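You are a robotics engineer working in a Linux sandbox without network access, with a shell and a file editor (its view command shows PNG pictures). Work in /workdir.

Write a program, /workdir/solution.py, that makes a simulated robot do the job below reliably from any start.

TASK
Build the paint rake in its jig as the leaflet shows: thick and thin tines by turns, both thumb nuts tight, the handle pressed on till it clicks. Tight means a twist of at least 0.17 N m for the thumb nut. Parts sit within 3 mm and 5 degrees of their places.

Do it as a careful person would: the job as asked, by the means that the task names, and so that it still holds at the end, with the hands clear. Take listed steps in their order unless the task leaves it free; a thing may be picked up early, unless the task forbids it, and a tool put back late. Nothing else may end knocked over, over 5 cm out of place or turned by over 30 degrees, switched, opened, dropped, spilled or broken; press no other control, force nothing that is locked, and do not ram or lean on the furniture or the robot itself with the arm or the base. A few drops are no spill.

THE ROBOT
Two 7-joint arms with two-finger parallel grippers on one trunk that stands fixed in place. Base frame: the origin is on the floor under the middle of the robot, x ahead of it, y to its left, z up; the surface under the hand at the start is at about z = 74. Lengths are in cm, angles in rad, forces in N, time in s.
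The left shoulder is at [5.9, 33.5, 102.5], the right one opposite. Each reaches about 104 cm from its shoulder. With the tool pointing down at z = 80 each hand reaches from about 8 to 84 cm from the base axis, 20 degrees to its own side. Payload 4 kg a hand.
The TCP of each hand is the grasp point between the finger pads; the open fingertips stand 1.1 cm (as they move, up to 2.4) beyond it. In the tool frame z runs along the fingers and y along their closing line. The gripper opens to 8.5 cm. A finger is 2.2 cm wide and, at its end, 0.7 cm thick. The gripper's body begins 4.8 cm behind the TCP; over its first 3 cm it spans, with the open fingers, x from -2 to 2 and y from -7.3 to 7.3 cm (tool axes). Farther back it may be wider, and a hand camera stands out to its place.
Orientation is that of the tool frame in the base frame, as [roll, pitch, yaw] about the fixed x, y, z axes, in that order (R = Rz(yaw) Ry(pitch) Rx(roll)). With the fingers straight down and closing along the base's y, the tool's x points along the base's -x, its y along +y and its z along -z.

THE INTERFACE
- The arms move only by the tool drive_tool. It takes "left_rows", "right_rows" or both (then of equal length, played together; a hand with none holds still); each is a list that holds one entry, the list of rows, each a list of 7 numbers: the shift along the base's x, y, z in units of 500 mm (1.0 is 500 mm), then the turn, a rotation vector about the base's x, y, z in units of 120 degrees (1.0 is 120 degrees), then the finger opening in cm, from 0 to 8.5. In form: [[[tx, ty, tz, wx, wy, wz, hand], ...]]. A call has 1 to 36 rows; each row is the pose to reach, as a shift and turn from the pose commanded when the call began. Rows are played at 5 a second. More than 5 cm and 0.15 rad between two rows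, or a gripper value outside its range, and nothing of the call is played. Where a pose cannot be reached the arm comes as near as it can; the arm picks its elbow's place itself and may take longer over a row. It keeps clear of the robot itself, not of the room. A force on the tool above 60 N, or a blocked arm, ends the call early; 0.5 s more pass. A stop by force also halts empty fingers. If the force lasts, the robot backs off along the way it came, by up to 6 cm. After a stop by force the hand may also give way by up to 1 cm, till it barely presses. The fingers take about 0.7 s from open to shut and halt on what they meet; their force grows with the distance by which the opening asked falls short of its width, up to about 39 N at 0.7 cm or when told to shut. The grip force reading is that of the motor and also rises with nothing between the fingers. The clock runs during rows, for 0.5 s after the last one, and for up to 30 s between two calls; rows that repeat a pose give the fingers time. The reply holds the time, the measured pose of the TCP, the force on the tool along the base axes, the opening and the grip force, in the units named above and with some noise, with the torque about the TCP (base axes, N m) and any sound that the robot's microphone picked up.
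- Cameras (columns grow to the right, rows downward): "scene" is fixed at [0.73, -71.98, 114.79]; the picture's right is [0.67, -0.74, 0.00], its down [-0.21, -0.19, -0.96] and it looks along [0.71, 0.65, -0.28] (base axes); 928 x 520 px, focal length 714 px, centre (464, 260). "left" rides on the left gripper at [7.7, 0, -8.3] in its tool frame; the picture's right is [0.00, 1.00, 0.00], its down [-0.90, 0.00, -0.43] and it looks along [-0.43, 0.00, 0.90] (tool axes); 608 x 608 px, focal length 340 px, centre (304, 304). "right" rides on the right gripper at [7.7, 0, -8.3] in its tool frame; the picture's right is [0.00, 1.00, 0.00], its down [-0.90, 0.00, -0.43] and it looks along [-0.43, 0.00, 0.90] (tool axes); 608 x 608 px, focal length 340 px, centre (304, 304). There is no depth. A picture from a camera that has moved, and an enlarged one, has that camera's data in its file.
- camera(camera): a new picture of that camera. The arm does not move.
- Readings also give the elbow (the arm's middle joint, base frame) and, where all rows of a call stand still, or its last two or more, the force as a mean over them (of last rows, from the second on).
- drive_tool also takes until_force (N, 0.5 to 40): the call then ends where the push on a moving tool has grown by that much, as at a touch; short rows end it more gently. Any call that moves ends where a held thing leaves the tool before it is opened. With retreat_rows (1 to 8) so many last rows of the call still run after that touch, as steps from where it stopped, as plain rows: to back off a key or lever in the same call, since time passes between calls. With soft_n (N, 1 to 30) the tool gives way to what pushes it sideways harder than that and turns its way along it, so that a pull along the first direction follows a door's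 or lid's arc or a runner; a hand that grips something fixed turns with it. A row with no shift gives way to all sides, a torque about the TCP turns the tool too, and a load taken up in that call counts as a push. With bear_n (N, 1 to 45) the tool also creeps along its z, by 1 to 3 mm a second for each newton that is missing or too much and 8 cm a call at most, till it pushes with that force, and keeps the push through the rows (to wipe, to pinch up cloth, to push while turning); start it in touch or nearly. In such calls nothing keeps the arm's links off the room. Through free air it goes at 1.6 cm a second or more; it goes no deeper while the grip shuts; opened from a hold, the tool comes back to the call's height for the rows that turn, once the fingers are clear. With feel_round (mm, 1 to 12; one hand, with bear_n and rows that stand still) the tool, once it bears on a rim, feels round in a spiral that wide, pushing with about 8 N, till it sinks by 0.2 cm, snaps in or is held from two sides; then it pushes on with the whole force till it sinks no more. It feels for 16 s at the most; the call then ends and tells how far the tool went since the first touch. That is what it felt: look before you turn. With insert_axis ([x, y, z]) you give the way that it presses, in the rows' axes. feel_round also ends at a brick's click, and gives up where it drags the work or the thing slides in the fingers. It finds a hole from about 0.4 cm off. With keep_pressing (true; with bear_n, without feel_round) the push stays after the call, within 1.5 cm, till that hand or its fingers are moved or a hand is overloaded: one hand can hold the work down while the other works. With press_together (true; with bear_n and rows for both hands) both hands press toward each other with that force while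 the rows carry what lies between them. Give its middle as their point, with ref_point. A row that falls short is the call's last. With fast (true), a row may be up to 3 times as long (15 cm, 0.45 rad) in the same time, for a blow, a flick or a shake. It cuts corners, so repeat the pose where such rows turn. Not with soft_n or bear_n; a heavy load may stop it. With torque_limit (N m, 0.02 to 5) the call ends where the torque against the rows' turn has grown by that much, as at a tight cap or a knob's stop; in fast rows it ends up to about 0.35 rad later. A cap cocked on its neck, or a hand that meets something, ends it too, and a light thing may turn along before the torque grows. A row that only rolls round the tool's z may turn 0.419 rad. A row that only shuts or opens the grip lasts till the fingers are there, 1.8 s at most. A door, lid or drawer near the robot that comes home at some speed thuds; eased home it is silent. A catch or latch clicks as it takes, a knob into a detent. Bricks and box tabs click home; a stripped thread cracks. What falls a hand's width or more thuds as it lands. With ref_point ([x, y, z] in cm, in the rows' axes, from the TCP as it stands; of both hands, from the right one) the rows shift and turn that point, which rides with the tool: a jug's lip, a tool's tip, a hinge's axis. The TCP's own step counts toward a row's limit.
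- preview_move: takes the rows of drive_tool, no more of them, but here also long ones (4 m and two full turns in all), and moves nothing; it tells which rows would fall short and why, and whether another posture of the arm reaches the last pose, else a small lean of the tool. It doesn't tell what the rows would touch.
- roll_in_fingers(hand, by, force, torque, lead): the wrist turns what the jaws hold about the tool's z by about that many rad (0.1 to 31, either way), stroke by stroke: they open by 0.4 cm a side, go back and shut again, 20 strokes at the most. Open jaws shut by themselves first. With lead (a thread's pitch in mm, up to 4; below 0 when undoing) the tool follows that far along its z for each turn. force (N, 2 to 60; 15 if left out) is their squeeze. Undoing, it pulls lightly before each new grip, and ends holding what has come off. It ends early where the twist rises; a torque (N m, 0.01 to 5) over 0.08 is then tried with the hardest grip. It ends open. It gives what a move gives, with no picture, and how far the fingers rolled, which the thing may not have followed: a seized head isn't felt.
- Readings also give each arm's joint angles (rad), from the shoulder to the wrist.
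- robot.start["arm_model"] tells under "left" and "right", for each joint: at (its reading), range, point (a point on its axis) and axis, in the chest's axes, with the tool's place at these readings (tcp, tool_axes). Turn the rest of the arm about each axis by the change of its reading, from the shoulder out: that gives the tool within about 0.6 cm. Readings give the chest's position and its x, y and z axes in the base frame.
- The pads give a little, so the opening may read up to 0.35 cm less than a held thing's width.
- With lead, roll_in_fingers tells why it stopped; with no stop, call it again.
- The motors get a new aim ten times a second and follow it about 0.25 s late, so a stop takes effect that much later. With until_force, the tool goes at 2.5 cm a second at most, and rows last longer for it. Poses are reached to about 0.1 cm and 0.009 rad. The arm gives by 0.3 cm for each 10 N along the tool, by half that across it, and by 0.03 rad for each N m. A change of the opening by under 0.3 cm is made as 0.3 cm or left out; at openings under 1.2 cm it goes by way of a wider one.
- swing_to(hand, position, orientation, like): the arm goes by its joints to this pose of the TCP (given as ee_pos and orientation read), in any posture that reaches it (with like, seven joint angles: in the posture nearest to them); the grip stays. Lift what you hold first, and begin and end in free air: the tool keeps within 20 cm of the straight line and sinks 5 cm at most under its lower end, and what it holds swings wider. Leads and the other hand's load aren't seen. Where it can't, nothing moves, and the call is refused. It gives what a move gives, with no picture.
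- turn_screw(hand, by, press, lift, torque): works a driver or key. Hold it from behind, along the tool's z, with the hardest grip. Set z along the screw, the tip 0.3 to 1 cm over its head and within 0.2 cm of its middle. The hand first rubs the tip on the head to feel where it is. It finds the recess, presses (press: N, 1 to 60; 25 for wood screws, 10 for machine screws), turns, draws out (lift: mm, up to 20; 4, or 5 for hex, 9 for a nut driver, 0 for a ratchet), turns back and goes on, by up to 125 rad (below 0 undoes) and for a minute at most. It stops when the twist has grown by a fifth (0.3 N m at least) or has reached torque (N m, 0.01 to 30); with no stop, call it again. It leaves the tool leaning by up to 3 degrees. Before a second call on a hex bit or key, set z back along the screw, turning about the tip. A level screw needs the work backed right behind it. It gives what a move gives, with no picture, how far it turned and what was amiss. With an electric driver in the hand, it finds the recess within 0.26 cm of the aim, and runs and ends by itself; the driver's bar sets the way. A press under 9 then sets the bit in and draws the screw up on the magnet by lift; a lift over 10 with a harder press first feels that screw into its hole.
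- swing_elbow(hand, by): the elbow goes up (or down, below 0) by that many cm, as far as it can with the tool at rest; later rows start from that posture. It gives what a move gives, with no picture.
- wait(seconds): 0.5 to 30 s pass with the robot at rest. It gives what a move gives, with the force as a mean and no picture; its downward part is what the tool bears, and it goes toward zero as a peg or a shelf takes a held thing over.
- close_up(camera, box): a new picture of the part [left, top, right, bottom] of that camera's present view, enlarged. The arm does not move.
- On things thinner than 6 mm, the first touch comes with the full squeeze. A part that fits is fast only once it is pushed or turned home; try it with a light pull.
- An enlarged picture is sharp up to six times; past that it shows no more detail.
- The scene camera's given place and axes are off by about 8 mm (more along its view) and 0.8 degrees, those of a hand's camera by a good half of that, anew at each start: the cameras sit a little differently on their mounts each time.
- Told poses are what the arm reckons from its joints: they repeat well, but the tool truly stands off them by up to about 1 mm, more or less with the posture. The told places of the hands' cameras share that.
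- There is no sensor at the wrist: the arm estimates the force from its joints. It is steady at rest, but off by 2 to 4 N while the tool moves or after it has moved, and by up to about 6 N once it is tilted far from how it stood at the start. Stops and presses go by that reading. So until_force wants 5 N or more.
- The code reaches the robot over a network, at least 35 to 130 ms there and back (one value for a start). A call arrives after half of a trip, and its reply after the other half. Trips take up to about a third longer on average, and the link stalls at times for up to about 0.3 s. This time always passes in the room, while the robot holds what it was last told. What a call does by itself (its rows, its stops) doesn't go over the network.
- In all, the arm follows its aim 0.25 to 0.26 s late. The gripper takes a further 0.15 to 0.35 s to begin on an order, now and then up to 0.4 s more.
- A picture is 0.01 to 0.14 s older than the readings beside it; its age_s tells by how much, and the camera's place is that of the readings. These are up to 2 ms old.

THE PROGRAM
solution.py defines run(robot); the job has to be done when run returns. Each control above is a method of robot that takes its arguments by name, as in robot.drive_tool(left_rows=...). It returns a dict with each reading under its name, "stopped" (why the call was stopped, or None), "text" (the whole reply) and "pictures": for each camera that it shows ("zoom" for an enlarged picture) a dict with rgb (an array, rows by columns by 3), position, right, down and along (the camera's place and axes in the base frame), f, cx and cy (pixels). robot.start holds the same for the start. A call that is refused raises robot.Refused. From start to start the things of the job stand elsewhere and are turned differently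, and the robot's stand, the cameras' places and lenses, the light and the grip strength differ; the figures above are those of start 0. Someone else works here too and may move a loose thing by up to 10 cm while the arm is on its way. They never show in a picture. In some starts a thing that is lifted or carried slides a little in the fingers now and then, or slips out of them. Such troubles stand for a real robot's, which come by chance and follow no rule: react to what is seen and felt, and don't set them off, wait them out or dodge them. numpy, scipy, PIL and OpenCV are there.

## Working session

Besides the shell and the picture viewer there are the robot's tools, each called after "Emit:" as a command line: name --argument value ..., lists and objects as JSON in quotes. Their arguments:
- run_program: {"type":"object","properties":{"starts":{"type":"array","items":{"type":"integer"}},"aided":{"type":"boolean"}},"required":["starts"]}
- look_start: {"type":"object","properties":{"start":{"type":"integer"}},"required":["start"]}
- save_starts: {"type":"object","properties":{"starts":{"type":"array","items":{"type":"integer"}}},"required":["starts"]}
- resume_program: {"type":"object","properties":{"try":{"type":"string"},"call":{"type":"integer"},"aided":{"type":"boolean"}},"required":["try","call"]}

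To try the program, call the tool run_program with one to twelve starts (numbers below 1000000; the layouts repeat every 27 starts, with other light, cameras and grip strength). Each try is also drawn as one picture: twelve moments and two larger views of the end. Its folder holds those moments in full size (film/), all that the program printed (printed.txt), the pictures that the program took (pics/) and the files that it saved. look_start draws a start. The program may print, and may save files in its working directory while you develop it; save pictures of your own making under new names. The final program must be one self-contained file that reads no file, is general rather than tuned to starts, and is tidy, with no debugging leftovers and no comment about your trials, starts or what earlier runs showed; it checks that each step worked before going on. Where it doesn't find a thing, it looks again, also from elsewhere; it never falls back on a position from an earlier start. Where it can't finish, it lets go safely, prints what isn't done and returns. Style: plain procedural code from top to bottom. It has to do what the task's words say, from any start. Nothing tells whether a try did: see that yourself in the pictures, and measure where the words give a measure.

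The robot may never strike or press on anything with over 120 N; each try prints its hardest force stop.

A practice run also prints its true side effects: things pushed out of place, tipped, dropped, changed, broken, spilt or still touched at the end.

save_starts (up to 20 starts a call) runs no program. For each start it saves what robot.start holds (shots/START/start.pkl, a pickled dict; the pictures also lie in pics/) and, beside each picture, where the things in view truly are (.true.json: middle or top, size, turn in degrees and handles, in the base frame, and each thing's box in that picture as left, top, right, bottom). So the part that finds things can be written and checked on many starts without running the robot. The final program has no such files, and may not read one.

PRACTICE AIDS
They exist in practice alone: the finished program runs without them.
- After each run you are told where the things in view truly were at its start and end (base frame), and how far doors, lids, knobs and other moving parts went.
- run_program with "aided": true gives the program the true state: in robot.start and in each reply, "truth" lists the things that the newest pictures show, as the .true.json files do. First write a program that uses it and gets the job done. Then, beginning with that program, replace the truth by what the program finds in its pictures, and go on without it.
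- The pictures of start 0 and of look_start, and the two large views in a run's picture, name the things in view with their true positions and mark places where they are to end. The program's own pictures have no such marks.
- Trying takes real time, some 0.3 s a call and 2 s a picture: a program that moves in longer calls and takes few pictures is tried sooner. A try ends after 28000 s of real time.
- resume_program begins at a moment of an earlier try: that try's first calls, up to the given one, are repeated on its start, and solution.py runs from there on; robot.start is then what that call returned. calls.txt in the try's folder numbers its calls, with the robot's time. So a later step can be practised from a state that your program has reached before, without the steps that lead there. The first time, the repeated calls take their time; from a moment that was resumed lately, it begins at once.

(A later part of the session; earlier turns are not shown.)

```bash
cd /workdir; cat src/20_camera.py src/22_shapes.py src/23_fit.py
```

```text
# ---------------------------------------------------------------- the hand cameras

CAMERA_PLACE = np.array([7.7, 0.0, -8.3])       # in the tool frame
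PICTURE = 608
mount = {hand: np.zeros(6) for hand in HANDS}   # shift and turn of each camera from where it is said to be
told_mount = {}                                 # each camera's told place and axes on the tool, and the told places' bias
table = {"z": 74.0}
table_tint = {}                                 # the table's colour as each camera sees it


def gripper_boxes(gap):
    """The gripper's shape in the tool frame, as rows of [low corner, high corner]."""
    tip, half = fingertips(gap), gap / 2
    finger = [((-1.1, half, tip - 3.8), (1.1, half + 0.75, tip)),
              ((-1.1, half + 0.7, tip - 3.8), (1.1, half + 1.5, tip - 0.9)),
              ((-1.4, half, tip - 6.5), (1.4, half + 3.1, tip - 3.3)),
              ((-2.0, half + 0.3, -9.0), (2.0, 6.4 + gap / 9, tip - 5.6))]
    mirrored = [((lo[0], -hi[1], lo[2]), (hi[0], -lo[1], hi[2])) for lo, hi in finger]
    body = [((-2.0, -4.5, -9.0), (2.0, 4.5, -4.8)), ((-3.8, -4.5, -15.0), (3.8, 4.5, -7.0))]
    return np.array(finger + mirrored + body)


def aim_view(view, offset):
    """Set a view's place and axes from the told ones and the camera's offset on its mount."""
    view["at"] = view["told_at"] + view["told_axes"] @ offset[:3]
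    view["axes"] = view["told_axes"] @ turn(offset[3:])
    return view


def as_view(hand, shot):
    """A picture with its camera's pose. That pose is newer than the arm's last readings, so it replaces them."""
    view = {"hand": hand, "rgb": shot["rgb"], "f": shot["f"], "middle": np.array([shot["cx"], shot["cy"]]) - 0.5,
            "told_at": np.array(shot["position"], float), "blurred": {},
            "told_axes": Rotation.from_matrix(np.column_stack([shot["right"], shot["down"], shot["along"]])).as_matrix()}
    if hand in told_mount:
        place, axes, bias = told_mount[hand]
        view["told_at"] -= bias
        r = view["told_axes"] @ axes.T
        take_readings({hand + "_ee_pos": view["told_at"] - r @ place,
                       hand + "_orientation": Rotation.from_matrix(r).as_euler("xyz")})
    view.update(tool=tool(hand), gap=opening(hand), moving=[hand_body(*tool(OTHER[hand]), opening(OTHER[hand]))])
    if hand in held:
        view["moving"].append(dict(held[hand][0]))
    return aim_view(view, mount[hand])


def tie_to_tool(hand, views):
    """Split the told camera places into a place on the tool and a level bias, and take the bias off."""
    terms = np.vstack([np.hstack([view["tool"][1], np.eye(3)[:, :2]]) for view in views])
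    solved = np.linalg.lstsq(terms, np.concatenate([view["told_at"] - view["tool"][0] for view in views]), rcond=None)[0]
    axes = Rotation.from_matrix([view["tool"][1].T @ view["told_axes"] for view in views]).mean().as_matrix()
    told_mount[hand] = solved[:3], axes, flat(solved[3:])
    for view in views:
        view["told_at"] -= flat(solved[3:])
        aim_view(view, mount[hand])


def picture(hand):
    return as_view(hand, call("camera", camera=hand)["pictures"][hand])


def enlarged(hand, points, margin=1.0):
    """A picture of the part of the view that holds these points."""
    p, r = tool(hand)
    place, axes, _ = told_mount[hand]
    view = aim_view({"told_at": p + r @ place, "told_axes": r @ axes, "middle": PICTURE / 2,
                     "f": robot.start["pictures"][hand]["f"]}, mount[hand])
    points = np.atleast_2d(points)
    depth = np.maximum(depth_of(view, points), 3)
    uv = np.clip(project(view, points), 0, PICTURE)
    half = int(max(np.ptp(uv, axis=0).max() / 2 + margin * view["f"] / depth.min(), PICTURE / 12 + 1))
    if half > 0.42 * PICTURE:
        return picture(hand)
    u, v = np.clip((uv.min(axis=0) + uv.max(axis=0)) / 2, half, PICTURE - half).astype(int).tolist()
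    return as_view(hand, call("close_up", camera=hand, box=[u - half, v - half, u + half, v + half])["pictures"]["zoom"])


def depth_of(view, points):
    return (points - view["at"]) @ view["axes"][:, 2]


def project(view, points):
    q = (points - view["at"]) @ view["axes"]
    return q[..., :2] / np.maximum(q[..., 2:], 0.5) * view["f"] + view["middle"]


def rays(view, uv):
    flat_uv = (uv - view["middle"]) / view["f"]
    return unit(np.concatenate([flat_uv, np.ones_like(flat_uv[..., :1])], axis=-1) @ view["axes"].T)


def in_sight(view, points, margin=0.1):
    """Which points lie inside the picture and are not hidden by the gripper."""
    uv = project(view, points)
    seen = (depth_of(view, points) > 3) & (uv > 3).all(axis=-1) & (uv < PICTURE - 4).all(axis=-1)
    p, r = view["tool"]
    eye = (view["at"] - p) @ r
    line = ((points - view["at"]) @ r).astype(np.float32) + 1e-6
    for low, high in gripper_boxes(view["gap"]):
        a, b = (low - margin - eye) / line, (high + margin - eye) / line
        enter, leave = np.minimum(a, b).max(axis=-1), np.maximum(a, b).min(axis=-1)
        seen &= (enter > leave) | (enter > 1) | (leave < 0)
    return seen


def blurred(view, sigma):
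    sigma = round(sigma, 1)
    if sigma not in view["blurred"]:
        view["blurred"][sigma] = cv2.GaussianBlur(view["rgb"].astype(np.float32), (0, 0), sigma)
    return view["blurred"][sigma]


def sample(view, uv, sigma=0.7):
    uv = uv.astype(np.float32)
    return cv2.remap(blurred(view, sigma), uv[..., 0], uv[..., 1], cv2.INTER_LINEAR, borderMode=cv2.BORDER_REPLICATE)


def level_grid(middle, half, step):
    ticks = np.arange(-half, half + 1) * step
    x, y = np.meshgrid(ticks, ticks)
    return np.dstack([x, y, np.zeros_like(x)]) + middle


def viewpoint(hand, target, distance, yaw, z=-UP, slant=0.25):
    """A tool pose that has the target at that distance from the camera, slant rad off the tool's axis."""
    sight = np.array([-np.sin(slant), 0, np.cos(slant)])
    outward = bearing(target - shoulder[hand])
    for lean in np.arange(0, 0.9, 0.05):
        r = turn(swing(-UP, leaning(outward, lean))) @ pointing(yaw, z)
        p = target - r @ (CAMERA_PLACE + distance * sight)
        if stretch(hand, p, r) < ARM_REACH - 3:
            break
    return p, r


def match_patch(view, template, point, reach, least):
    """Where in the view a level patch round the point looks like the template, or None."""
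    step = 0.07
    area = sample(view, project(view, level_grid(point, len(template) // 2 + reach, step)))
    score = cv2.matchTemplate(area, template, cv2.TM_CCOEFF_NORMED)
    v, u = np.unravel_index(score.argmax(), score.shape)
    if score[v, u] < least or min(u, v) == 0 or max(u, v) == 2 * reach:
        return None
    q = score[v - 1:v + 2, u - 1:u + 2].astype(float)
    slope = np.array([q[1, 2] - q[1, 0], q[2, 1] - q[0, 1]]) / 2
    mixed = (q[2, 2] + q[0, 0] - q[0, 2] - q[2, 0]) / 4
    curve = np.array([[q[1, 2] + q[1, 0] - 2 * q[1, 1], mixed], [mixed, q[2, 1] + q[0, 1] - 2 * q[1, 1]]])
    if np.linalg.eigvalsh(curve)[1] > -0.003:
        return None
    shift = np.array([u, v]) - reach - np.linalg.solve(curve, slope)
    return project(view, point + np.append(shift * step, 0))


def landmarks(views, middle):
    """Corners and spots near table height, each with the view that shows it."""
    grid = level_grid(middle, 300, 0.1)
    marks = []
    for view in views[::2]:
        grey = cv2.GaussianBlur(sample(view, project(view, grid)).mean(axis=2), (0, 0), 1.2)
        mask = cv2.erode(in_sight(view, grid).astype(np.uint8), np.ones((21, 21)))
        corners = cv2.goodFeaturesToTrack(grey, 70, 0.01, 12, mask=mask, blockSize=9)
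        for u, v in [] if corners is None else corners[:, 0].astype(int):
            if all(np.linalg.norm(grid[v, u] - point) > 1 for point, _ in marks):
                marks.append((grid[v, u], view))
    return marks


def calibrate(hand, views, middle):
    """Find how the camera sits on its mount from landmarks seen in several views; gives the landmarks."""
    marks = landmarks(views, middle)
    offset = mount[hand].copy()
    for reach, least in ((22, 0.85), (6, 0.93), (3, 0.95)):
        uv, weight = np.zeros((len(marks), len(views), 2)), np.zeros((len(marks), len(views)))
        seen = [in_sight(view, np.array([point for point, _ in marks]), 0.4) for view in views]
        for i, (point, source) in enumerate(marks):
            template = sample(source, project(source, level_grid(point, 11, 0.07)))
            for k, view in enumerate(views):
                found = match_patch(view, template, point, reach, least) if seen[k][i] else None
                if found is not None:
                    uv[i, k], weight[i, k] = found, 1
        good = weight.sum(axis=1) >= 3
        log('  cal',hand,len(views),'marks',len(marks),'good',good.sum(),'obs',weight[good].sum()) #D
        if good.sum() < 10:
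            return None
        uv, weight, marks = uv[good], weight[good], [mark for mark, keep in zip(marks, good) if keep]

        def misses(trial):
            eyes = np.array([aim_view(view, trial)["at"] for view in views])
            lines = np.stack([rays(view, uv[:, k]) for k, view in enumerate(views)], axis=1)
            across = (np.eye(3) - lines[..., :, None] * lines[..., None, :]) * weight[..., None, None]
            points = np.linalg.solve(across.sum(axis=1), (across @ eyes[..., None]).sum(axis=1))[..., 0]
            return np.cross(points[:, None] - eyes, lines), points

        for scale in (0.2, 0.05, 0.03):
            offset = least_squares(lambda trial: misses(trial)[0][weight > 0].ravel(), offset, loss="cauchy",
                                   f_scale=scale, x_scale=[1, 1, 1, 0.02, 0.02, 0.02]).x
            miss, points = misses(offset)
            miss = np.linalg.norm(miss, axis=2)
            weight = (weight > 0) / (1 + (miss / (3 * scale)) ** 2)
        marks = [(point, source) for point, (_, source) in zip(points, marks)]
    log('  cal',hand,offset[:3],np.degrees(offset[3:]),'miss',np.percentile(miss[weight>0],[50,90]).round(3).tolist(),'z',np.percentile(points[:,2],[10,25,50,75])) #D
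    if np.median(miss[weight > 0]) > 0.08:
        return None
    mount[hand] = offset
    return points


# ---------------------------------------------------------------- the shapes of the parts
# A shape is a table of edge points (place, tangent, the two faces' normals, smooth or sharp)
# and a list of solids (low corner, high corner, round or square), both in the part's own frame.

def block(low, high):
    low, high, axes = np.array(low, float), np.array(high, float), np.eye(3)
    edges = []
    for i, j, k in ((0, 1, 2), (1, 2, 0), (2, 0, 1)):
        n = int(2.5 * np.sqrt(high[i] - low[i]) + (high[i] - low[i]) / 3) + 1
        for along in low[i] + (np.arange(n) + 0.5) / n * (high[i] - low[i]):
            for a, side_j in ((low[j], -1), (high[j], 1)):
                for b, side_k in ((low[k], -1), (high[k], 1)):
                    point = along * axes[i] + a * axes[j] + b * axes[k]
                    edges.append([*point, *axes[i], *(side_j * axes[j]), *(side_k * axes[k]), 0])
    return {"edges": np.array(edges), "solids": [(low, high, False)]}


def rim(x, radius, z, first, second, smooth=False):
    """Edge points of a level circle between two faces, whose normals are given as (outward, upward)."""
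    edges = []
    for out in map(heading, np.linspace(0, 2 * np.pi, int(18 + 16 * radius), endpoint=False)):
        edges.append([*([x, 0, z] + radius * out), *np.cross(UP, out),
                      *(first[0] * out + first[1] * UP), *(second[0] * out + second[1] * UP), smooth])
    return edges


def hole(x, radius, z, facing):
    return {"edges": np.array(rim(x, radius, z, (0, facing), (0, facing))), "solids": []}


def lathe(x, profile):
    """A turned shape about an upright axis; the profile lists (radius, z) from the bottom up."""
    profile = np.array(profile, float)
    slopes = unit(np.diff(profile, axis=0))
    normals = np.vstack([(0, -1), slopes[:, ::-1] * [1, -1], (0, 1)])
    edges, solids = [], []
    for (radius, z), below, above in zip(profile, normals, normals[1:]):
        edges += rim(x, radius, z, below, above, smooth=below[0] * above[0] != 0)
    for start, end, slope, normal in zip(profile, profile[1:], slopes, normals[1:]):
        radius, length = min(start[0], end[0]), end[1] - start[1]
        if length < 0.3:
            continue
        solids.append((np.array([x - radius, -radius, start[1]]), np.array([x + radius, radius, end[1]]), True))
        n = int(length / 0.3) + 1
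        for radius, z in start + np.outer((np.arange(n) + 0.5) / n, end - start):
            for angle in np.arange(36) * np.pi / 18:
                out, before, after = heading(angle), heading(angle - np.pi / 36), heading(angle + np.pi / 36)
                edges.append([*([x, 0, z] + radius * out), *(slope[0] * out + slope[1] * UP),
                              *(normal[0] * before + normal[1] * UP), *(normal[0] * after + normal[1] * UP), 1])
    return {"edges": np.array(edges), "solids": solids}


def joined(*pieces):
    return {"edges": np.vstack([piece["edges"] for piece in pieces if len(piece["edges"])]),
            "solids": [solid for piece in pieces for solid in piece["solids"]]}


def jig_post(end):
    def piece(low, high):
        return block(*np.sort(np.array([low, high]) * [end, 1, 1], axis=0))

    def wall(low, high):
        edges = piece(low, high)["edges"]
        return {"edges": edges[edges[:, 2] == POCKET_TOP], "solids": piece(low, high)["solids"]}

    return joined(piece((9.27, -2.18, 1.1), (12.72, 2.18, POCKET_FLOOR)),
                  wall((9.7, 1.55, POCKET_FLOOR), (11.88, 2.2, POCKET_TOP)),
                  wall((9.7, -2.2, POCKET_FLOOR), (11.88, -1.55, POCKET_TOP)),
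                  wall((12.08, -2.2, POCKET_FLOOR), (12.72, 2.2, POCKET_TOP)))


def tine(radius):
    return lathe(0, [(0.09, -4.0), (radius, -3.1), (radius, 0), (0.62, 0), (0.62, 0.93), (0.565, 1.0)])


CORNERS = np.array(list(np.ndindex(2, 2, 2)))
POCKET_FLOOR, POCKET_TOP = 5.8, 6.6
STUDS = (-10.2, 10.2)
HOLES = {"thick": (-7.2, -2.4, 2.4, 7.2), "thin": (-4.8, 0.0, 4.8)}
BORE = {"thick": 0.385, "thin": 0.23}
SHAPES = {
    "jig": joined(block((-13.48, -3.96, 0.1), (13.48, 3.96, 1.1)), jig_post(1), jig_post(-1)),
    "spine": joined(block((-11.78, -1.29, 0), (11.78, 1.29, 1.4)),
                    *[lathe(x, [(0.28, 1.4), (0.28, 4.4), (0.205, 4.5)]) for x in STUDS],
                    *[hole(x, BORE[kind], z, facing) for kind in HOLES for x in HOLES[kind]
                      for z, facing in ((0, -1), (1.4, 1))]),
    "thick": tine(0.358),
    "thin": tine(0.204),
    "clamp": joined(block((-11.77, -1.28, 0.02), (11.77, 1.28, 0.99)), lathe(0, [(0.39, 1.0), (0.39, 2.29), (0.28, 2.4)]),
                    *[hole(x, 0.39, z, facing) for x in STUDS for z, facing in ((0, -1), (1.0, 1))]),
    "nut": joined(lathe(0, [(1.158, 0), (1.235, 0.085), (1.235, 1.115), (1.158, 1.2)]), hole(0, 0.333, 0, -1), hole(0, 0.333, 1.2, 1)),
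    "handle": joined(lathe(0, [(1.38, 0), (1.38, 1.7), (1.05, 2.65), (1.33, 4.3), (1.33, 7.1), (0.97, 7.8)]),
                     hole(0, 0.55, 0, -1)),
    "board": block((-13, -10, 0), (13, 10, 0.9)),
    "rack": joined(block((-11, -8.5, 0), (11, 8.5, 0.9)), dict(block((-9.4, -5, 0.9), (9.4, 5, 5.1)), edges=[])),
    "leaflet": block((-21.5, 0, 0), (21.5, 8, 28.2)),
}


def part(kind, p, r):
    return {"kind": kind, "p": np.array(p, float), "r": r, "score": 0.0}


def place_of(thing, points):
    """Points of a thing's own frame, in the base frame."""
    return thing["p"] + np.asarray(points, float) @ thing["r"].T


def own(thing, points):
    return (points - thing["p"]) @ thing["r"]


# ---------------------------------------------------------------- fitting a shape to pictures

FREE = (3, 3, 3, 0.5, 0.5, 0.5)                 # how far a pose may be off: along and about three axes
ON_TABLE = (3, 3, 0.1, 0.003, 0.003, 0.5)


def hidden_by(thing, eye, points):
    """Which points the thing hides from the eye."""
    eye, lines = own(thing, eye), (points - eye) @ thing["r"] + 1e-9
    hidden = np.zeros(len(points), bool)
    for low, high, is_round in SHAPES[thing["kind"]]["solids"]:
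        a, b = (low + 0.02 - eye) / lines, (high - 0.02 - eye) / lines
        enter, leave = np.minimum(a, b).max(axis=1), np.maximum(a, b).min(axis=1)
        if is_round:
            offset, run = (eye - (low + high) / 2)[:2], lines[:, :2]
            length = (run ** 2).sum(axis=1)
            nearest = -run @ offset / length
            chord = nearest ** 2 - (offset @ offset - ((high[0] - low[0]) / 2 - 0.02) ** 2) / length
            half = np.sign(chord) * np.sqrt(abs(chord))
            enter, leave = np.maximum(enter, nearest - half), np.minimum(leave, nearest + half)
        hidden |= (enter < leave) & (enter < 1) & (leave > 0)
    return hidden


def visible_edges(thing, view, others):
    """The thing's edge points that the view shows, and their tangents."""
    edges = SHAPES[thing["kind"]]["edges"]
    sight = own(thing, view["at"]) - edges[:, :3]
    first, second = (sight * edges[:, 6:9]).sum(axis=1) > 0, (sight * edges[:, 9:12]).sum(axis=1) > 0
    edges = edges[np.where(edges[:, 12] > 0, first != second, first | second)]
    points, tangents = place_of(thing, edges[:, :3]), edges[:, 3:6] @ thing["r"].T
    seen = in_sight(view, points, 0.05) & (abs((unit(points - view["at"]) * tangents).sum(axis=1)) < 0.97)
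    for other in [thing, *others, *view["moving"]] if seen.any() else []:
        seen &= ~hidden_by(other, view["at"], points)
    return points[seen], tangents[seen]


def edge_profiles(thing, view, others, reach):
    """For each visible edge point: how it moves with the pose, and the picture's edges across it (cm)."""
    points, tangents = visible_edges(thing, view, others)
    if len(points) < 4:
        return None
    normals = unit(np.cross(tangents, points - view["at"]))
    uv = project(view, points)
    along = unit(project(view, points + 0.01 * tangents) - uv)
    across = along[:, ::-1] * [1, -1]
    scale = ((project(view, points + 0.01 * normals) - uv) * across).sum(axis=1) / 0.01
    pixel = 1 / np.median(abs(scale))
    step = max(reach, 4 * pixel) / 12
    offsets = np.arange(-14, 15) * step
    line = uv[:, None] + (scale[:, None] * offsets)[..., None] * across[:, None]
    sigma = float(np.clip(np.round(1.4 * step / pixel) / 2, 0.7, 2.5))
    colour = sum(sample(view, line + shift * sigma * along[:, None], sigma) for shift in (-2, 0, 2)) / 3
    change = (colour[:, 2:] - colour[:, :-2]) / (colour.mean(axis=1, keepdims=True) + 20)
    grey = change.mean(axis=2, keepdims=True)
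    strength = np.sqrt(grey[..., 0] ** 2 + 2 * ((change - grey) ** 2).sum(axis=2)) * max(sigma, 1.2) * pixel / step
    before, here, after = strength[:, :-2], strength[:, 1:-1], strength[:, 2:]
    peak = (here > before) & (here >= after)
    places = offsets[2:-2] + step * np.where(peak, (after - before) / (2 * (2 * here - before - after) + 1e-9), 0)
    rival = ndimage.maximum_filter1d(here, 2 * int(max(4 * pixel / step, 4)) + 1, axis=1)
    return (np.hstack([normals, np.cross(points - thing["p"], normals)]), places,
            peak * here ** 2 / (here ** 2 + 0.05 ** 2 + (0.3 * rival) ** 2), np.full(len(points), 0.012 + 0.4 * pixel))


def best_leap(motion, places, strength, stiffness, axes, reach):
    """Of many trial changes of the pose, the one that brings most edge points near an edge."""
    extent = (motion ** 2).mean(axis=0).reshape(2, 3).sum(axis=1).repeat(3) * [1, 1, 1, 8, 8, 8]
    spread = np.linalg.inv(stiffness + np.diag(extent) / (0.45 * reach) ** 2)
    nearness = np.zeros((len(motion), 31), np.float32)
    point, peak = np.nonzero(strength * (abs(places) < 1.2 * reach))
    nearness[point, np.round(places[point, peak] / (0.1 * reach)).astype(int) + 15] = strength[point, peak]
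    nearness = cv2.GaussianBlur(nearness, (9, 1), 1.5)
    directions = np.kron(np.eye(2), axes).T
    batches = [np.random.default_rng(0).normal(size=(200, 6)) @ np.linalg.cholesky(spread).T]
    batches += [np.outer(np.linspace(-3, 3, 25), d / np.sqrt(d @ np.linalg.solve(spread, d))) for d in directions] * 2
    change = np.zeros(6)
    for batch in batches:
        trials = np.vstack([change, change + batch])
        tick = np.round(trials @ motion.T / (0.1 * reach)).clip(-15, 15).astype(int) + 15
        change = trials[(nearness[np.arange(len(motion)), tick].sum(axis=1) - (trials @ stiffness * trials).sum(axis=1) / 4).argmax()]
    return change


def fit(thing, views, reach, slack=FREE, axes=np.eye(3), others=()):
    """The thing moved so that its edges lie on those in the views, with the share that do as its score.

    Edges are sought within reach cm; slack says how far the pose may be off along and about the axes."""
    start, thing = thing, dict(thing, score=0.0)
    stiffness = np.kron(np.eye(2), axes) @ np.diag(np.array(slack, float) ** -2) @ np.kron(np.eye(2), axes.T)
    for reach in [r for r in (reach, reach / 2, reach / 4) if r > 0.15] + [0.12, 0.1]:
        found = [f for f in (edge_profiles(thing, view, others, reach) for view in views) if f]
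        if not found:
            return dict(start, score=0.0)
        motion, places, strength, noise = (np.concatenate(column) for column in zip(*found))
        so_far = np.concatenate([thing["p"] - start["p"], turn_between(start["r"], thing["r"])])
        change = best_leap(motion, places, strength, stiffness, thing["r"], reach) if reach > 0.15 else np.zeros(6)
        each = np.arange(len(places))
        for width in reach * np.array([0.4, 0.4, 0.3, 0.3, 0.2, 0.2]):
            spread = np.hypot(width, noise)
            appeal = strength / (1 + ((places - (motion @ change)[:, None]) / spread[:, None]) ** 2) ** 2
            best = appeal.argmax(axis=1)
            weight = appeal[each, best] / spread ** 2 / 4
            change = np.linalg.solve(motion.T * weight @ motion + stiffness,
                                     motion.T * weight @ places[each, best] - stiffness @ so_far)
        thing.update(p=thing["p"] + change[:3], r=turn(change[3:]) @ thing["r"])
    close = abs(places - (motion @ change)[:, None]) < 2 * noise[:, None] + 0.01
    thing.update(score=(strength * close).max(axis=1).sum() / (len(places) + 5), count=len(places))
    return thing
```

```bash
cd /workdir; cat src/24_search.py src/30_clear.py src/35_survey.py
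```

```text
# ---------------------------------------------------------------- finding things by colour and outline

# The bounds of each kind's colour against the table's: log red/green, log green/blue, log brightness.
COLOURS = {
    "jig": ((-9, -0.9, -9), (-0.27, -0.15, 0.3)),
    "board": ((-0.09, -0.02, 0.13), (0.05, 0.3, 9)),
    "rack": ((-0.09, -0.02, 0.13), (0.07, 0.4, 9)),
    "leaflet": ((-0.3, -0.35, 0.1), (-0.1, -0.1, 9)),
    "spine": ((0.045, 0.05, -0.9), (0.35, 0.6, 9)),
    "clamp": ((-0.07, -9, -9), (9, -0.5, 9)),
    "handle": ((0.1, -0.03, -1.2), (0.6, 0.7, 0.05)),
    "nut": ((-0.32, -0.37, -9), (0.08, 0.25, -0.3)),
    "thick": ((-0.15, 0.28, -1.3), (0.3, 9, 9)),
    "thin": ((-0.3, -0.35, -0.7), (-0.06, -0.02, 9)),
}
# How each kind may show from above, the usual way first: length, width, and heights over the table.
ANY_HEIGHT = (0.5, 1.5, 2.7, 4.1, 5.6, 6.8, 8.0, 9.4, 10.8)
FOOTPRINTS = {
    "jig": [(27, 8, [1.0])],
    "board": [(26, 20, [0.9])],
    "rack": [(22, 17, [0.9])],
    "leaflet": [(42, 3, [1.0])],
    "spine": [(23.6, 2.4, [1.6]), (23.6, 2.4, ANY_HEIGHT[1:7])],
    "clamp": [(23.6, 2.4, [1.4]), (23.6, 2.4, ANY_HEIGHT[1:])],
    "handle": [(7.8, 2.6, [2.0]), (7.8, 2.6, ANY_HEIGHT[1:]), (2.4, 2.4, [7.5, 8.5, 17.0])],
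    "nut": [(2.4, 2.4, [1.5]), (2.4, 2.4, ANY_HEIGHT[1:])],
    "thick": [(1.2, 1.2, [6.1, 8.2]), (4.6, 0.6, ANY_HEIGHT[:7])],
    "thin": [(1.2, 1.2, [6.1, 8.2]), (4.6, 0.4, ANY_HEIGHT[:7])],
}
STANDS = ("board", "rack", "jig")
BARS = ("spine", "clamp")
MIDDLE = {"spine": 0.7, "clamp": 0.5, "nut": 0.6, "handle": 3.9, "thick": -1.5, "thin": -1.5}
CELL = 0.25
POOR_FIT, GOOD_FIT, SURE_FIT = 0.4, 0.5, 0.7


def tint(colour):
    red, green, blue = np.moveaxis(np.log(colour + 4), -1, 0)
    return np.stack([red - green, green - blue, (red + green + blue) / 3], axis=-1)


def tint_picture(view):
    """The view's colours against the table's, with nan where the gripper is in the way."""
    if "tint" not in view:
        colours = tint(blurred(view, 1.0)) - table_tint[view["hand"]]
        pixels = np.dstack(np.meshgrid(*[np.arange(1.5, PICTURE, 4)] * 2))
        colours[~in_sight(view, view["at"] + 30 * rays(view, pixels)).repeat(4, axis=0).repeat(4, axis=1)] = np.nan
        bare = colours[np.hypot(colours[..., 0], colours[..., 1]) < 0.04]
        view["tint"] = (colours - [0, 0, np.median(bare[:, 2]) if len(bare) > 5000 else 0]).astype(np.float32)
    return view["tint"]


def top_view(views, grid, others):
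    """The colours that most of the views see at the points of a level grid, looking past the other things."""
    height, layers = grid[0, 0, 2], []
    for view in views:
        colours = tint_picture(view).copy()
        for other in others + view["moving"][1:]:
            for low, high, _ in SHAPES[other["kind"]]["solids"]:
                box = place_of(other, low + CORNERS * (high - low))
                if box[:, 2].max() > height + 0.6 and depth_of(view, box).min() > 3:
                    box[:, 2] = np.maximum(box[:, 2], height)
                    cv2.fillConvexPoly(colours, cv2.convexHull(project(view, box).astype(np.int32)), (np.nan,) * 3)
        layers.append(cv2.remap(colours, project(view, grid).astype(np.float32), None, cv2.INTER_NEAREST,
                                borderValue=(np.nan,) * 3))
    layers = np.sort(layers, axis=0)
    count = np.isfinite(layers).sum(axis=0, keepdims=True)
    return np.nan_to_num(np.take_along_axis(layers, count // 2, 0) + np.take_along_axis(layers, (count - 1) // 2, 0))[0] / 2


def likeness(colours, kind):
    low, high = np.float32(COLOURS[kind])
    return np.clip(0.5 + np.minimum(colours - low, high - colours) / np.float32([0.05, 0.08, 0.2]), 0, 1).prod(axis=-1)


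def ridges(colours, yaw):
    """From 0 to 1, how far each point of a top view differs in the same way from both sides of a line."""
    u, v = np.round(heading(yaw + np.pi / 2)[:2] / CELL).astype(int)
    both = (colours - np.roll(colours, (v, u), (0, 1))) * (colours - np.roll(colours, (-v, -u), (0, 1)))
    return np.sqrt(np.clip(both @ np.float32([1, 1, 0.1]) / 0.12 ** 2, 0, 1))


def colour_share(thing, views, others):
    """How much of the thing, as the views show it, has its kind's colour."""
    low, high, _ = SHAPES[thing["kind"]]["solids"][-1 if thing["kind"] in BORE else 0]
    points = place_of(thing, low + np.random.default_rng(0).uniform(0.2, 0.8, (40, 3)) * (high - low))
    shares = []
    for view in views:
        seen = in_sight(view, points, 0.4)
        for other in others:
            seen &= ~hidden_by(other, view["at"], points)
        u, v = project(view, points[seen]).round().astype(int).T
        shares += list(likeness(tint_picture(view)[v, u], thing["kind"]))
    return np.nansum(shares) / (len(shares) + 5)


def spots_at(kind, colours, grid, length, width):
    """Where a top view has a patch of the kind's colour and of that size, as (score, place, bearing)."""
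    like = likeness(colours, kind)
    border = 1.0 if length < 5 else 1.5
    offsets = level_grid(np.zeros(3), int((np.hypot(length, width) / 2 + 2 * border) / CELL), CELL)
    yaws = np.arange(0, np.pi, min(1.2 / length, 0.16)) if length > width else [0.0]
    scores = []
    for yaw in yaws:
        u, v = abs(offsets @ heading(yaw)), abs(offsets @ heading(yaw + np.pi / 2))
        outside = np.maximum(u - length / 2, v - width / 2) if length > width else np.hypot(u, v) - width / 2
        inner, ring = outside < 0, (outside > 0.3) & (outside < 0.3 + border)
        scores.append(cv2.filter2D(like * ridges(colours, yaw) if width < 1 else like, -1,
                                   inner / inner.sum() - ring / ring.sum(), borderType=cv2.BORDER_CONSTANT))
    score, yaw = np.max(scores, axis=0), np.take(yaws, np.argmax(scores, axis=0))
    peaks = (score == ndimage.maximum_filter(score, int(min(width, 6) / CELL) + 4)) & (score > 0.2)
    return list(zip(score[peaks], grid[peaks], yaw[peaks]))


def how_far(point):
    return min(np.linalg.norm(flat(point - shoulder[hand])) for hand in HANDS)


def spots(kind, views, middle, radius, others, footprint):
    """Places and bearings where the kind may be, the likeliest first. A high one needs something to rest on."""
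    length, width, heights = footprint
    found, kept = [], []
    for height in heights:
        grid = level_grid(at_height(middle, table["z"] + height), int(radius / CELL), CELL)
        found += spots_at(kind, top_view(views, grid, others), grid, length, width)
    for _, point, yaw in sorted(found, key=lambda spot: -spot[0])[:80]:
        rests = point[2] < table["z"] + 3 or any(
            distance_to(other, point[None]) < (9 if kind == "handle" else length / 2 + 1.5) for other in others)
        if rests and how_far(point) < 101 and all(np.linalg.norm((point - other) * [1, 1, 0.6]) > max(1.0, length / 12) for other, _ in kept):
            kept.append((point, yaw))
    return kept


def resting_poses(kind, point, yaw, footprint):
    """The ways in which a part with that footprint may rest at the point."""
    length, width, heights = footprint
    level = turn(UP * yaw)
    if kind in STANDS:
        return [part(kind, at_height(point, table["z"]), level)]
    if kind in BARS:
        turns = [level @ turn([0, pitch, 0]) @ turn([roll, 0, 0]) for pitch in ((0, 0.3, -0.3) if len(heights) > 1 else [0])
                 for roll in (0, 1.57, -1.57, 1.9, -1.9, 2.4, -2.4, np.pi)]
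    elif kind == "nut":
        turns = [level] + [turn(heading(a) * tilt) for tilt, step in ((0.7, 1.05), (1.57, 0.8)) for a in np.arange(0, 3.1 / tilt * 1.4, step)]
    elif length > width:
        turns = [frame(UP, end * heading(yaw) + rise * UP) for rise in ((0.13, 0.45, -0.2) if kind in BORE else (0, 0.4, -0.4))
                 for end in (1, -1)]
    else:
        return [part(kind, point - UP * (1.0 if kind in BORE else 7.6), level)]
    return [part(kind, point - min(width / 8, 0.3) * UP - MIDDLE[kind] * r[:, 2], r) for r in turns]


def middle_of(thing):
    return place_of(thing, UP * MIDDLE.get(thing["kind"], 0))


def fits_well(thing, margin=0.0):
    """Whether a fit is to be believed. Bright steel mirrors what is round it, so its outline counts for less."""
    return thing["score"] > GOOD_FIT + margin - 0.09 * (thing["kind"] == "thin")


def could_rest(thing, others):
    """Whether a part in this pose neither floats nor reaches into the table or a stand, other than into a hole."""
    if thing["kind"] in BORE and thing["r"][2, 2] > 0.95:
        neck = place_of(thing, [(0, 0, -0.7)])
        return any(other["kind"] in ("rack", "spine") and distance_to(other, neck) < 0 and abs(own(other, neck)[0, 0]) < 8.5
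                   for other in others)
    points = skin(thing)
    ground = np.full(len(points), table["z"])
    for stand in [other for other in others if other["kind"] in STANDS]:
        for low, high, _ in SHAPES[stand["kind"]]["solids"]:
            over = (abs(own(stand, points) - (low + high) / 2) < (high - low) / 2 - 0.4)[:, :2].all(axis=1)
            ground[over] = np.maximum(ground[over], stand["p"][2] + high[2])
    return (ground - points[:, 2]).max() < 0.7 and clearance(thing, others) < 0.8


def best_fit(kind, views, point, yaw, footprint, others):
    """The part as it fits the views best near a spot. One that is far off, or a lying thin tine, is never sure."""
    slack = ON_TABLE if kind in STANDS else (3, 3, 0.3, 0.02, 0.02, 0.5) if footprint[0] < 2 else FREE
    views = [view for view in views if in_sight(view, point + level_grid(np.zeros(3), 1, footprint[0] / 3)).any()]
    views = sorted(views, key=lambda view: np.linalg.norm(view["at"] - point))[:10]
    reach = 2.4 if kind in STANDS else 0.6 if footprint[0] < 5 else 1.2
    fits = []
    for guess in resting_poses(kind, point, yaw, footprint):
        found = fit(guess, views, reach, slack, others=others)
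        fits.append(found if kind in STANDS or could_rest(found, others) else dict(found, score=0.0))
        best = max(fits, key=lambda one: one["score"] - 0.06 * (kind in BARS and one["r"][2, 2] < -0.9))
        if len(fits) % {"nut": 1, "spine": 8, "clamp": 8}.get(kind, 2) == 0 and best["score"] > SURE_FIT + 0.04:
            break
    if best["score"]:
        best = fit(best, views, 0.5, slack, others=others)
    if DEBUG: print('   ',kind,point,round(yaw,2),np.array([f['score'] for f in fits]),round(best['score'],2),round(colour_share(best,views,others),2),middle_of(best)) #D
    if how_far(point) > 80 or kind == "thin" and best["r"][2, 2] < 0.95:
        best["score"] = min(best["score"], SURE_FIT)
    return best if colour_share(best, views, others) > 0.35 else dict(best, score=0.0)


def is_known(thing, others):
    """Whether a like part among the others already takes this one's place."""
    like = list(BORE) if thing["kind"] in BORE else [thing["kind"]]
    return any(other["kind"] in like and distance_to(other, middle_of(thing)[None]) < 0.2 for other in others)


def search(kind, views, middle, radius, others, count=1):
    """Things of a kind that seem to be within the radius, the best fitting first; ends once count are sure."""
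    found = []
    for footprint in FOOTPRINTS[kind]:
        for point, yaw in spots(kind, views, middle, radius, others, footprint)[:count + 5]:
            sure = [thing for thing in found if thing["score"] > SURE_FIT]
            if len(sure) < count and all(distance_to(thing, point[None]) > 0.3 for thing in sure):
                near = [other for other in others + sure if np.linalg.norm(other["p"] - point) < 40]
                thing = best_fit(kind, views, point, yaw, footprint, near)
                if thing["score"] > POOR_FIT and (kind in STANDS or not is_known(thing, others + sure)):
                    found.append(thing)
        if sum(thing["score"] > SURE_FIT for thing in found) >= count:
            break
    return sorted(found, key=lambda thing: -thing["score"])


def find_leaflet(views):
    """The leaflet, which leans back from the long white line of its foot."""
    for point, yaw in spots("leaflet", views, np.array([75, 0, 0]), 45, [], FOOTPRINTS["leaflet"][0]):
        if abs(np.cos(yaw)) < 0.6:
            level = turn(UP * (yaw - np.pi))
            return [part("leaflet", at_height(point - 1.5 * level[:, 1], table["z"]), level @ turn([-0.3, 0, 0]))]
    return []
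DEBUG=0 #D


# ---------------------------------------------------------------- moving clear of things

CAMERA_AND_WRIST = np.array([((3.8, -2.5, -13.0), (11.0, 2.5, -7.3)), ((-5.5, -5.5, -31.0), (5.5, 5.5, -15.0))])


def all_of(kind):
    return [thing for thing in things if thing["kind"] == kind]


def others_than(*some):
    """The things on the table, without the given ones and without what the hands hold."""
    some += tuple(thing for thing, _, _ in held.values())
    return [thing for thing in things if not any(thing is one for one in some)]


def is_loose(thing):
    return any(thing is other for other in others_than(*mounted.values()))


def hand_body(p, r, gap):
    """A gripper with its camera and wrist, as a thing of its own."""
    gap = round(gap, 1)
    if gap not in SHAPES:
        SHAPES[gap] = joined(*[block(*box) for box in np.vstack([gripper_boxes(gap), CAMERA_AND_WRIST])])
    return part(gap, p, r)


def skin(thing):
    """Some points on a thing's surface, with all its corners."""
    shape = SHAPES[thing["kind"]]
    if "skin" not in shape:
        corners = [low + CORNERS * (high - low) for low, high, is_round in shape["solids"] if not is_round]
        shape["skin"] = np.vstack([shape["edges"][::len(shape["edges"]) // 250 + 1, :3]] + corners)
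    return place_of(thing, shape["skin"])


def distance_to(thing, points):
    """The least distance from the points to the thing, below zero where one is inside."""
    points, least = own(thing, points), np.inf
    for low, high, is_round in SHAPES[thing["kind"]]["solids"]:
        out = abs(points - (low + high) / 2)
        if is_round:
            out[:, :2] = np.column_stack([np.hypot(out[:, 0], out[:, 1]), np.zeros(len(out))])
        out -= (high - low) / 2
        least = min(least, (np.linalg.norm(np.maximum(out, 0), axis=1) + np.minimum(out.max(axis=1), 0)).min())
    return least


def clearance(body, obstacles, enough=1.0, floor=True):
    """How far a body keeps from the obstacles and, with floor, from the table, up to enough."""
    points = skin(body)
    least = min(enough, points[:, 2].min() - table["z"]) if floor else enough
    for thing in obstacles:
        theirs = skin(thing)
        if least > 0 and (points.min(axis=0) < theirs.max(axis=0) + enough).all() and (
                theirs.min(axis=0) < points.max(axis=0) + enough).all():
            least = min(least, distance_to(thing, points), distance_to(body, theirs))
    return least


def bodies_at(hand, p, r, gap=None):
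    """The gripper and what it holds, as they would be at a pose."""
    bodies = [hand_body(p, r, opening(hand) if gap is None else gap)]
    if hand in held:
        thing, grip_p, grip_r = held[hand]
        bodies.append(part(thing["kind"], p + r @ grip_p, r @ grip_r))
    return bodies


def room_at(hand, p, r, gap=None, enough=1.0):
    obstacles = others_than() + bodies_at(OTHER[hand], *tool(OTHER[hand]))
    return min(clearance(body, obstacles, enough) for body in bodies_at(hand, p, r, gap))


def raise_elbow(hand):
    """Keep the elbow up, where it is clear of the walls."""
    p, r = tool(hand)
    along = unit(p - WRIST_LENGTH * r[:, 2] - shoulder[hand])
    out = np.array(now[hand + "_elbow"]) - shoulder[hand]
    out -= along * (out @ along)
    sunk = np.linalg.norm(out) * np.hypot(*along[:2]) - out[2]
    if sunk > 5:
        call("swing_elbow", hand=hand, by=float(sunk - 1))


def travel(hand, p, r, gap=None, margin=1.5):
    """Go to a pose by the lowest way that keeps clear of everything."""
    p0, r0 = tool(hand)
    wanted = min(room_at(hand, p0, r0, gap, margin), room_at(hand, p, r, gap, margin)) - 0.05
    least_bend = min(wrist_bend(hand, p0, r0), wrist_bend(hand, p, r), 0.1) - 0.1
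    ways = [[(p, r)]]
    for rise in (0, 2, 5, 9, 14):
        height = max(p0[2], p[2]) + rise
        for back in (0, 8, 16):
            ways.append([(at_height(q, height) - back * unit(flat(q - shoulder[hand])) * (q[0] > 55), s)
                         for q, s in ((p0, r0), (p, r))] + [(p, r)])
    for way in ways:
        poses = [pose for a, b in zip([(p0, r0)] + way, way) for pose in path_between(hand, *a, *b, 1.5)]
        if all(ARM_FOLD - 4 < stretch(hand, *pose) < ARM_REACH + 1 and wrist_bend(hand, *pose) > least_bend
               and room_at(hand, *pose, gap, margin) >= wanted for pose in poses):
            break
    else:
        raise Mishap("no free way for the %s hand" % hand)
    for q, s in way:
        if np.linalg.norm(q - tool(hand)[0]) > 8:
            raise_elbow(hand)
        if not go(hand, q, s, gap):
            raise Mishap("the %s hand was stopped on its way" % hand)


# ---------------------------------------------------------------- looking round

NEEDED = {"clamp": 1, "spine": 1, "handle": 1, "nut": 2, "thick": 4, "thin": 3}
EASY_JOINTS = [-0.3, 0.3, -0.1, 1.7, 0.0, 1.2, 1.8]
last_seen = []      # parts that have gone missing, as they last were


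def is_wound_up(hand):
    return (np.abs(now[hand + "_joint angles"])[[0, 2, 4]] > (1.4, 1.4, 1.6)).any()


def unwind(hand, p, r):
    """Where the shoulder or the wrist has wound itself up, swing to a pose in the easy posture."""
    if is_wound_up(hand):
        try:
            call("swing_to", hand=hand, position=p.tolist(), like=EASY_JOINTS,
                 orientation=Rotation.from_matrix(r).as_euler("xyz").tolist())
        except Mishap as mishap:
            print("The %s arm keeps its posture: %s" % (hand, mishap))


def park(hand):
    """Take a hand up and out of the way."""
    place, axes = np.array([42, 40 * SIDE[hand], 102]), pointing(-SIDE[hand] * np.pi / 2)
    p, r = tool(hand)
    if np.linalg.norm(p - place) < 1:
        return
    if p[2] < 96 or np.linalg.norm(p - tool(OTHER[hand])[0]) < 15:
        p = p - 5 * r[:, 2]
        go(hand, p)
        back = 8 if stretch(hand, p, r) > ARM_REACH - 8 else 0
        go(hand, at_height(p - back * unit(flat(p - shoulder[hand])), max(p[2], 99)))
    unwind(hand, place, axes)
    go(hand, place, axes, None if hand in held else 8.5)
    if np.linalg.norm(tool(hand)[0] - place) > 10:
        raise Mishap("the %s hand was stopped on its way" % hand)
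    unwind(hand, place, axes)


def park_both():
    for hand in sorted(HANDS, key=lambda hand: hand in held):
        park(hand)


def view_from(hand, target, distance, yaw, z=-UP, radius=None):
    """A picture from about that distance, cut to a radius round the target, as a list that is empty without room."""
    for farther in (0, 5, 10):
        p, r = viewpoint(hand, target, distance + farther, yaw, z, 0.15)
        if reachable(hand, p, r) and room_at(hand, p, r, enough=4) >= 4:
            travel(hand, p, r, margin=3.5)
            return [enlarged(hand, target, radius) if radius else picture(hand)]
    return []


def tour(hand, shift):
    """Pictures of this hand's half of the table from many sides; y and bearings are those of the right hand."""
    stops = [(62, -30, 36, 140, 0, 0), (52, -14, 30, 90, 0, 0), (58, -4, 38, 60, 60, 20), (68, -26, 38, 0, 0, 22),
             (56, -22, 28, -60, 0, 0), (58, -16, 32, -110, 30, 20), (60, -34, 34, -30, -70, 24),
             (48, -12, 30, 20, 170, 14), (64, -22, 34, 110, -30, 24)]
    mirror = -SIDE[hand]
    views = []
    for x, y, distance, yaw, toward, lean in stops:
        yaw, toward, lean = np.radians([yaw * mirror, toward * mirror, lean])
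        views += view_from(hand, np.array([x - shift, y * mirror, table["z"]]), distance, yaw, leaning(toward, lean))
    park(hand)
    return views


def is_set_up():
    return len(table_tint) == len(HANDS)


def set_up_cameras():
    """Find how the cameras sit, the table's colour and its height; gives the pictures taken for that."""
    told_mount.clear()
    park_both()
    views, marks = [], []
    for hand in ("right", "left"):
        own_views = tour(hand, 0)
        tie_to_tool(hand, own_views)
        for shift in (4, 8, None):
            points = calibrate(hand, own_views, np.array([57, 18 * SIDE[hand], table["z"] + 0.3]))
            if points is not None:
                break
            if shift is None:
                raise Trouble("the %s camera finds too few landmarks" % hand)
            own_views += tour(hand, shift)
        grid = level_grid(np.array([55, 15 * SIDE[hand], table["z"]]), 35, 0.8)
        table_tint[hand] = np.median(np.vstack([tint(sample(view, project(view, grid)))[in_sight(view, grid)]
                                                for view in own_views]), axis=0)
        views += own_views
        marks += list(points[:, 2])
    table["z"] = np.median([z for z in marks if abs(z - table["z"]) < 0.5])
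    return views


def move_jig_to(found):
    """Note a new pose of the jig; what is mounted in it goes along."""
    jig = all_of("jig")[0]
    r = frame(found["r"][:, 0] * np.sign(found["r"][:, 0] @ jig["r"][:, 0]), found["r"][:, 2])
    for thing in mounted.values():
        thing.update(p=found["p"] + r @ own(jig, thing["p"]), r=r @ jig["r"].T @ thing["r"])
    jig.update(p=found["p"], r=r)


def look_closer(kind, target, radius):
    """Search a small place in enlarged pictures from several sides; gives the part, if there, as a list."""
    hand = "left" if target[1] > 0 else "right"
    outward = bearing(target - shoulder[hand])
    radius += FOOTPRINTS[kind][-1][0] / 2
    park(OTHER[hand])
    views = [view for side, lean in ((0, 0), (1.6, 0.4), (0, 0.4), (-1.6, 0.4), (3.1, 0.3))
             for view in view_from(hand, target, 24, outward + 0.6 * np.sin(side), leaning(outward + side, lean), radius)]
    park(hand)
    found = search(kind, views, target, radius, others_than()) if len(views) > 1 else []
    log('  closer',kind,target,radius,len(views),[(t['p'].round(1),round(t['score'],2)) for t in found]); dump_views(views,'close') #D
    return [thing for thing in found[:1] if fits_well(thing, 0.1)]


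def missing(kind):
    return NEEDED[kind] - len(all_of(kind))


def search_area(kind):
    """The middle and radius of where a kind may be: all that the hands reach, or for tines, round rack and jig."""
    stands = [stand["p"] for stand in all_of("rack") + all_of("jig")]
    return (np.mean(stands, axis=0), 42) if kind in BORE and len(stands) == 2 else (np.array([62, -3, 0]), 55)


def take_stock(views):
    """Find the jig, the stands and all loose parts in the views; look closer where one seems to be or last was."""
    last_seen.extend(thing for thing in things if thing["kind"] in NEEDED and is_loose(thing))
    things[:] = others_than(*last_seen) + [thing for thing, _, _ in held.values()]
    if not all_of("leaflet"):
        things.extend(find_leaflet(views))
    for kind in STANDS:
        for found in search(kind, views, *search_area(kind), others_than(*all_of(kind)))[:1]:
            if not fits_well(found):
                continue
            if not all_of(kind):
                things.append(found)
            elif kind == "jig":
                move_jig_to(found)
            else:
                all_of(kind)[0].update(found)
    dump_views(views) #D
    doubts = []
    for kind in filter(missing, NEEDED):
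        found = search(kind, views, *search_area(kind), others_than(), missing(kind))
        doubts += [(thing, middle_of(thing), 3) for thing in found[:missing(kind) + 2]]
        things.extend(thing for thing in found if thing["score"] > SURE_FIT)
    last_seen[:] = [thing for thing in last_seen if missing(thing["kind"]) and not is_known(thing, things)]
    doubts += [(thing, at_height(middle_of(thing), table["z"] + 2), 12) for thing in last_seen[::-1][:4]]
    looked_at = []
    for thing, place, radius in doubts:
        if missing(thing["kind"]) and not is_known(thing, things + looked_at):
            things.extend(look_closer(thing["kind"], place, radius))
            looked_at.append(thing)
    for t in things: log('  stock',t['kind'],t['p'],t['r'][:,2],'yaw%.0f'%np.degrees(bearing(t['r'][:,0])),'s%.2f'%t['score']) #D


def look_round(shift):
    park_both()
    take_stock(tour("right", shift) + tour("left", shift))
```

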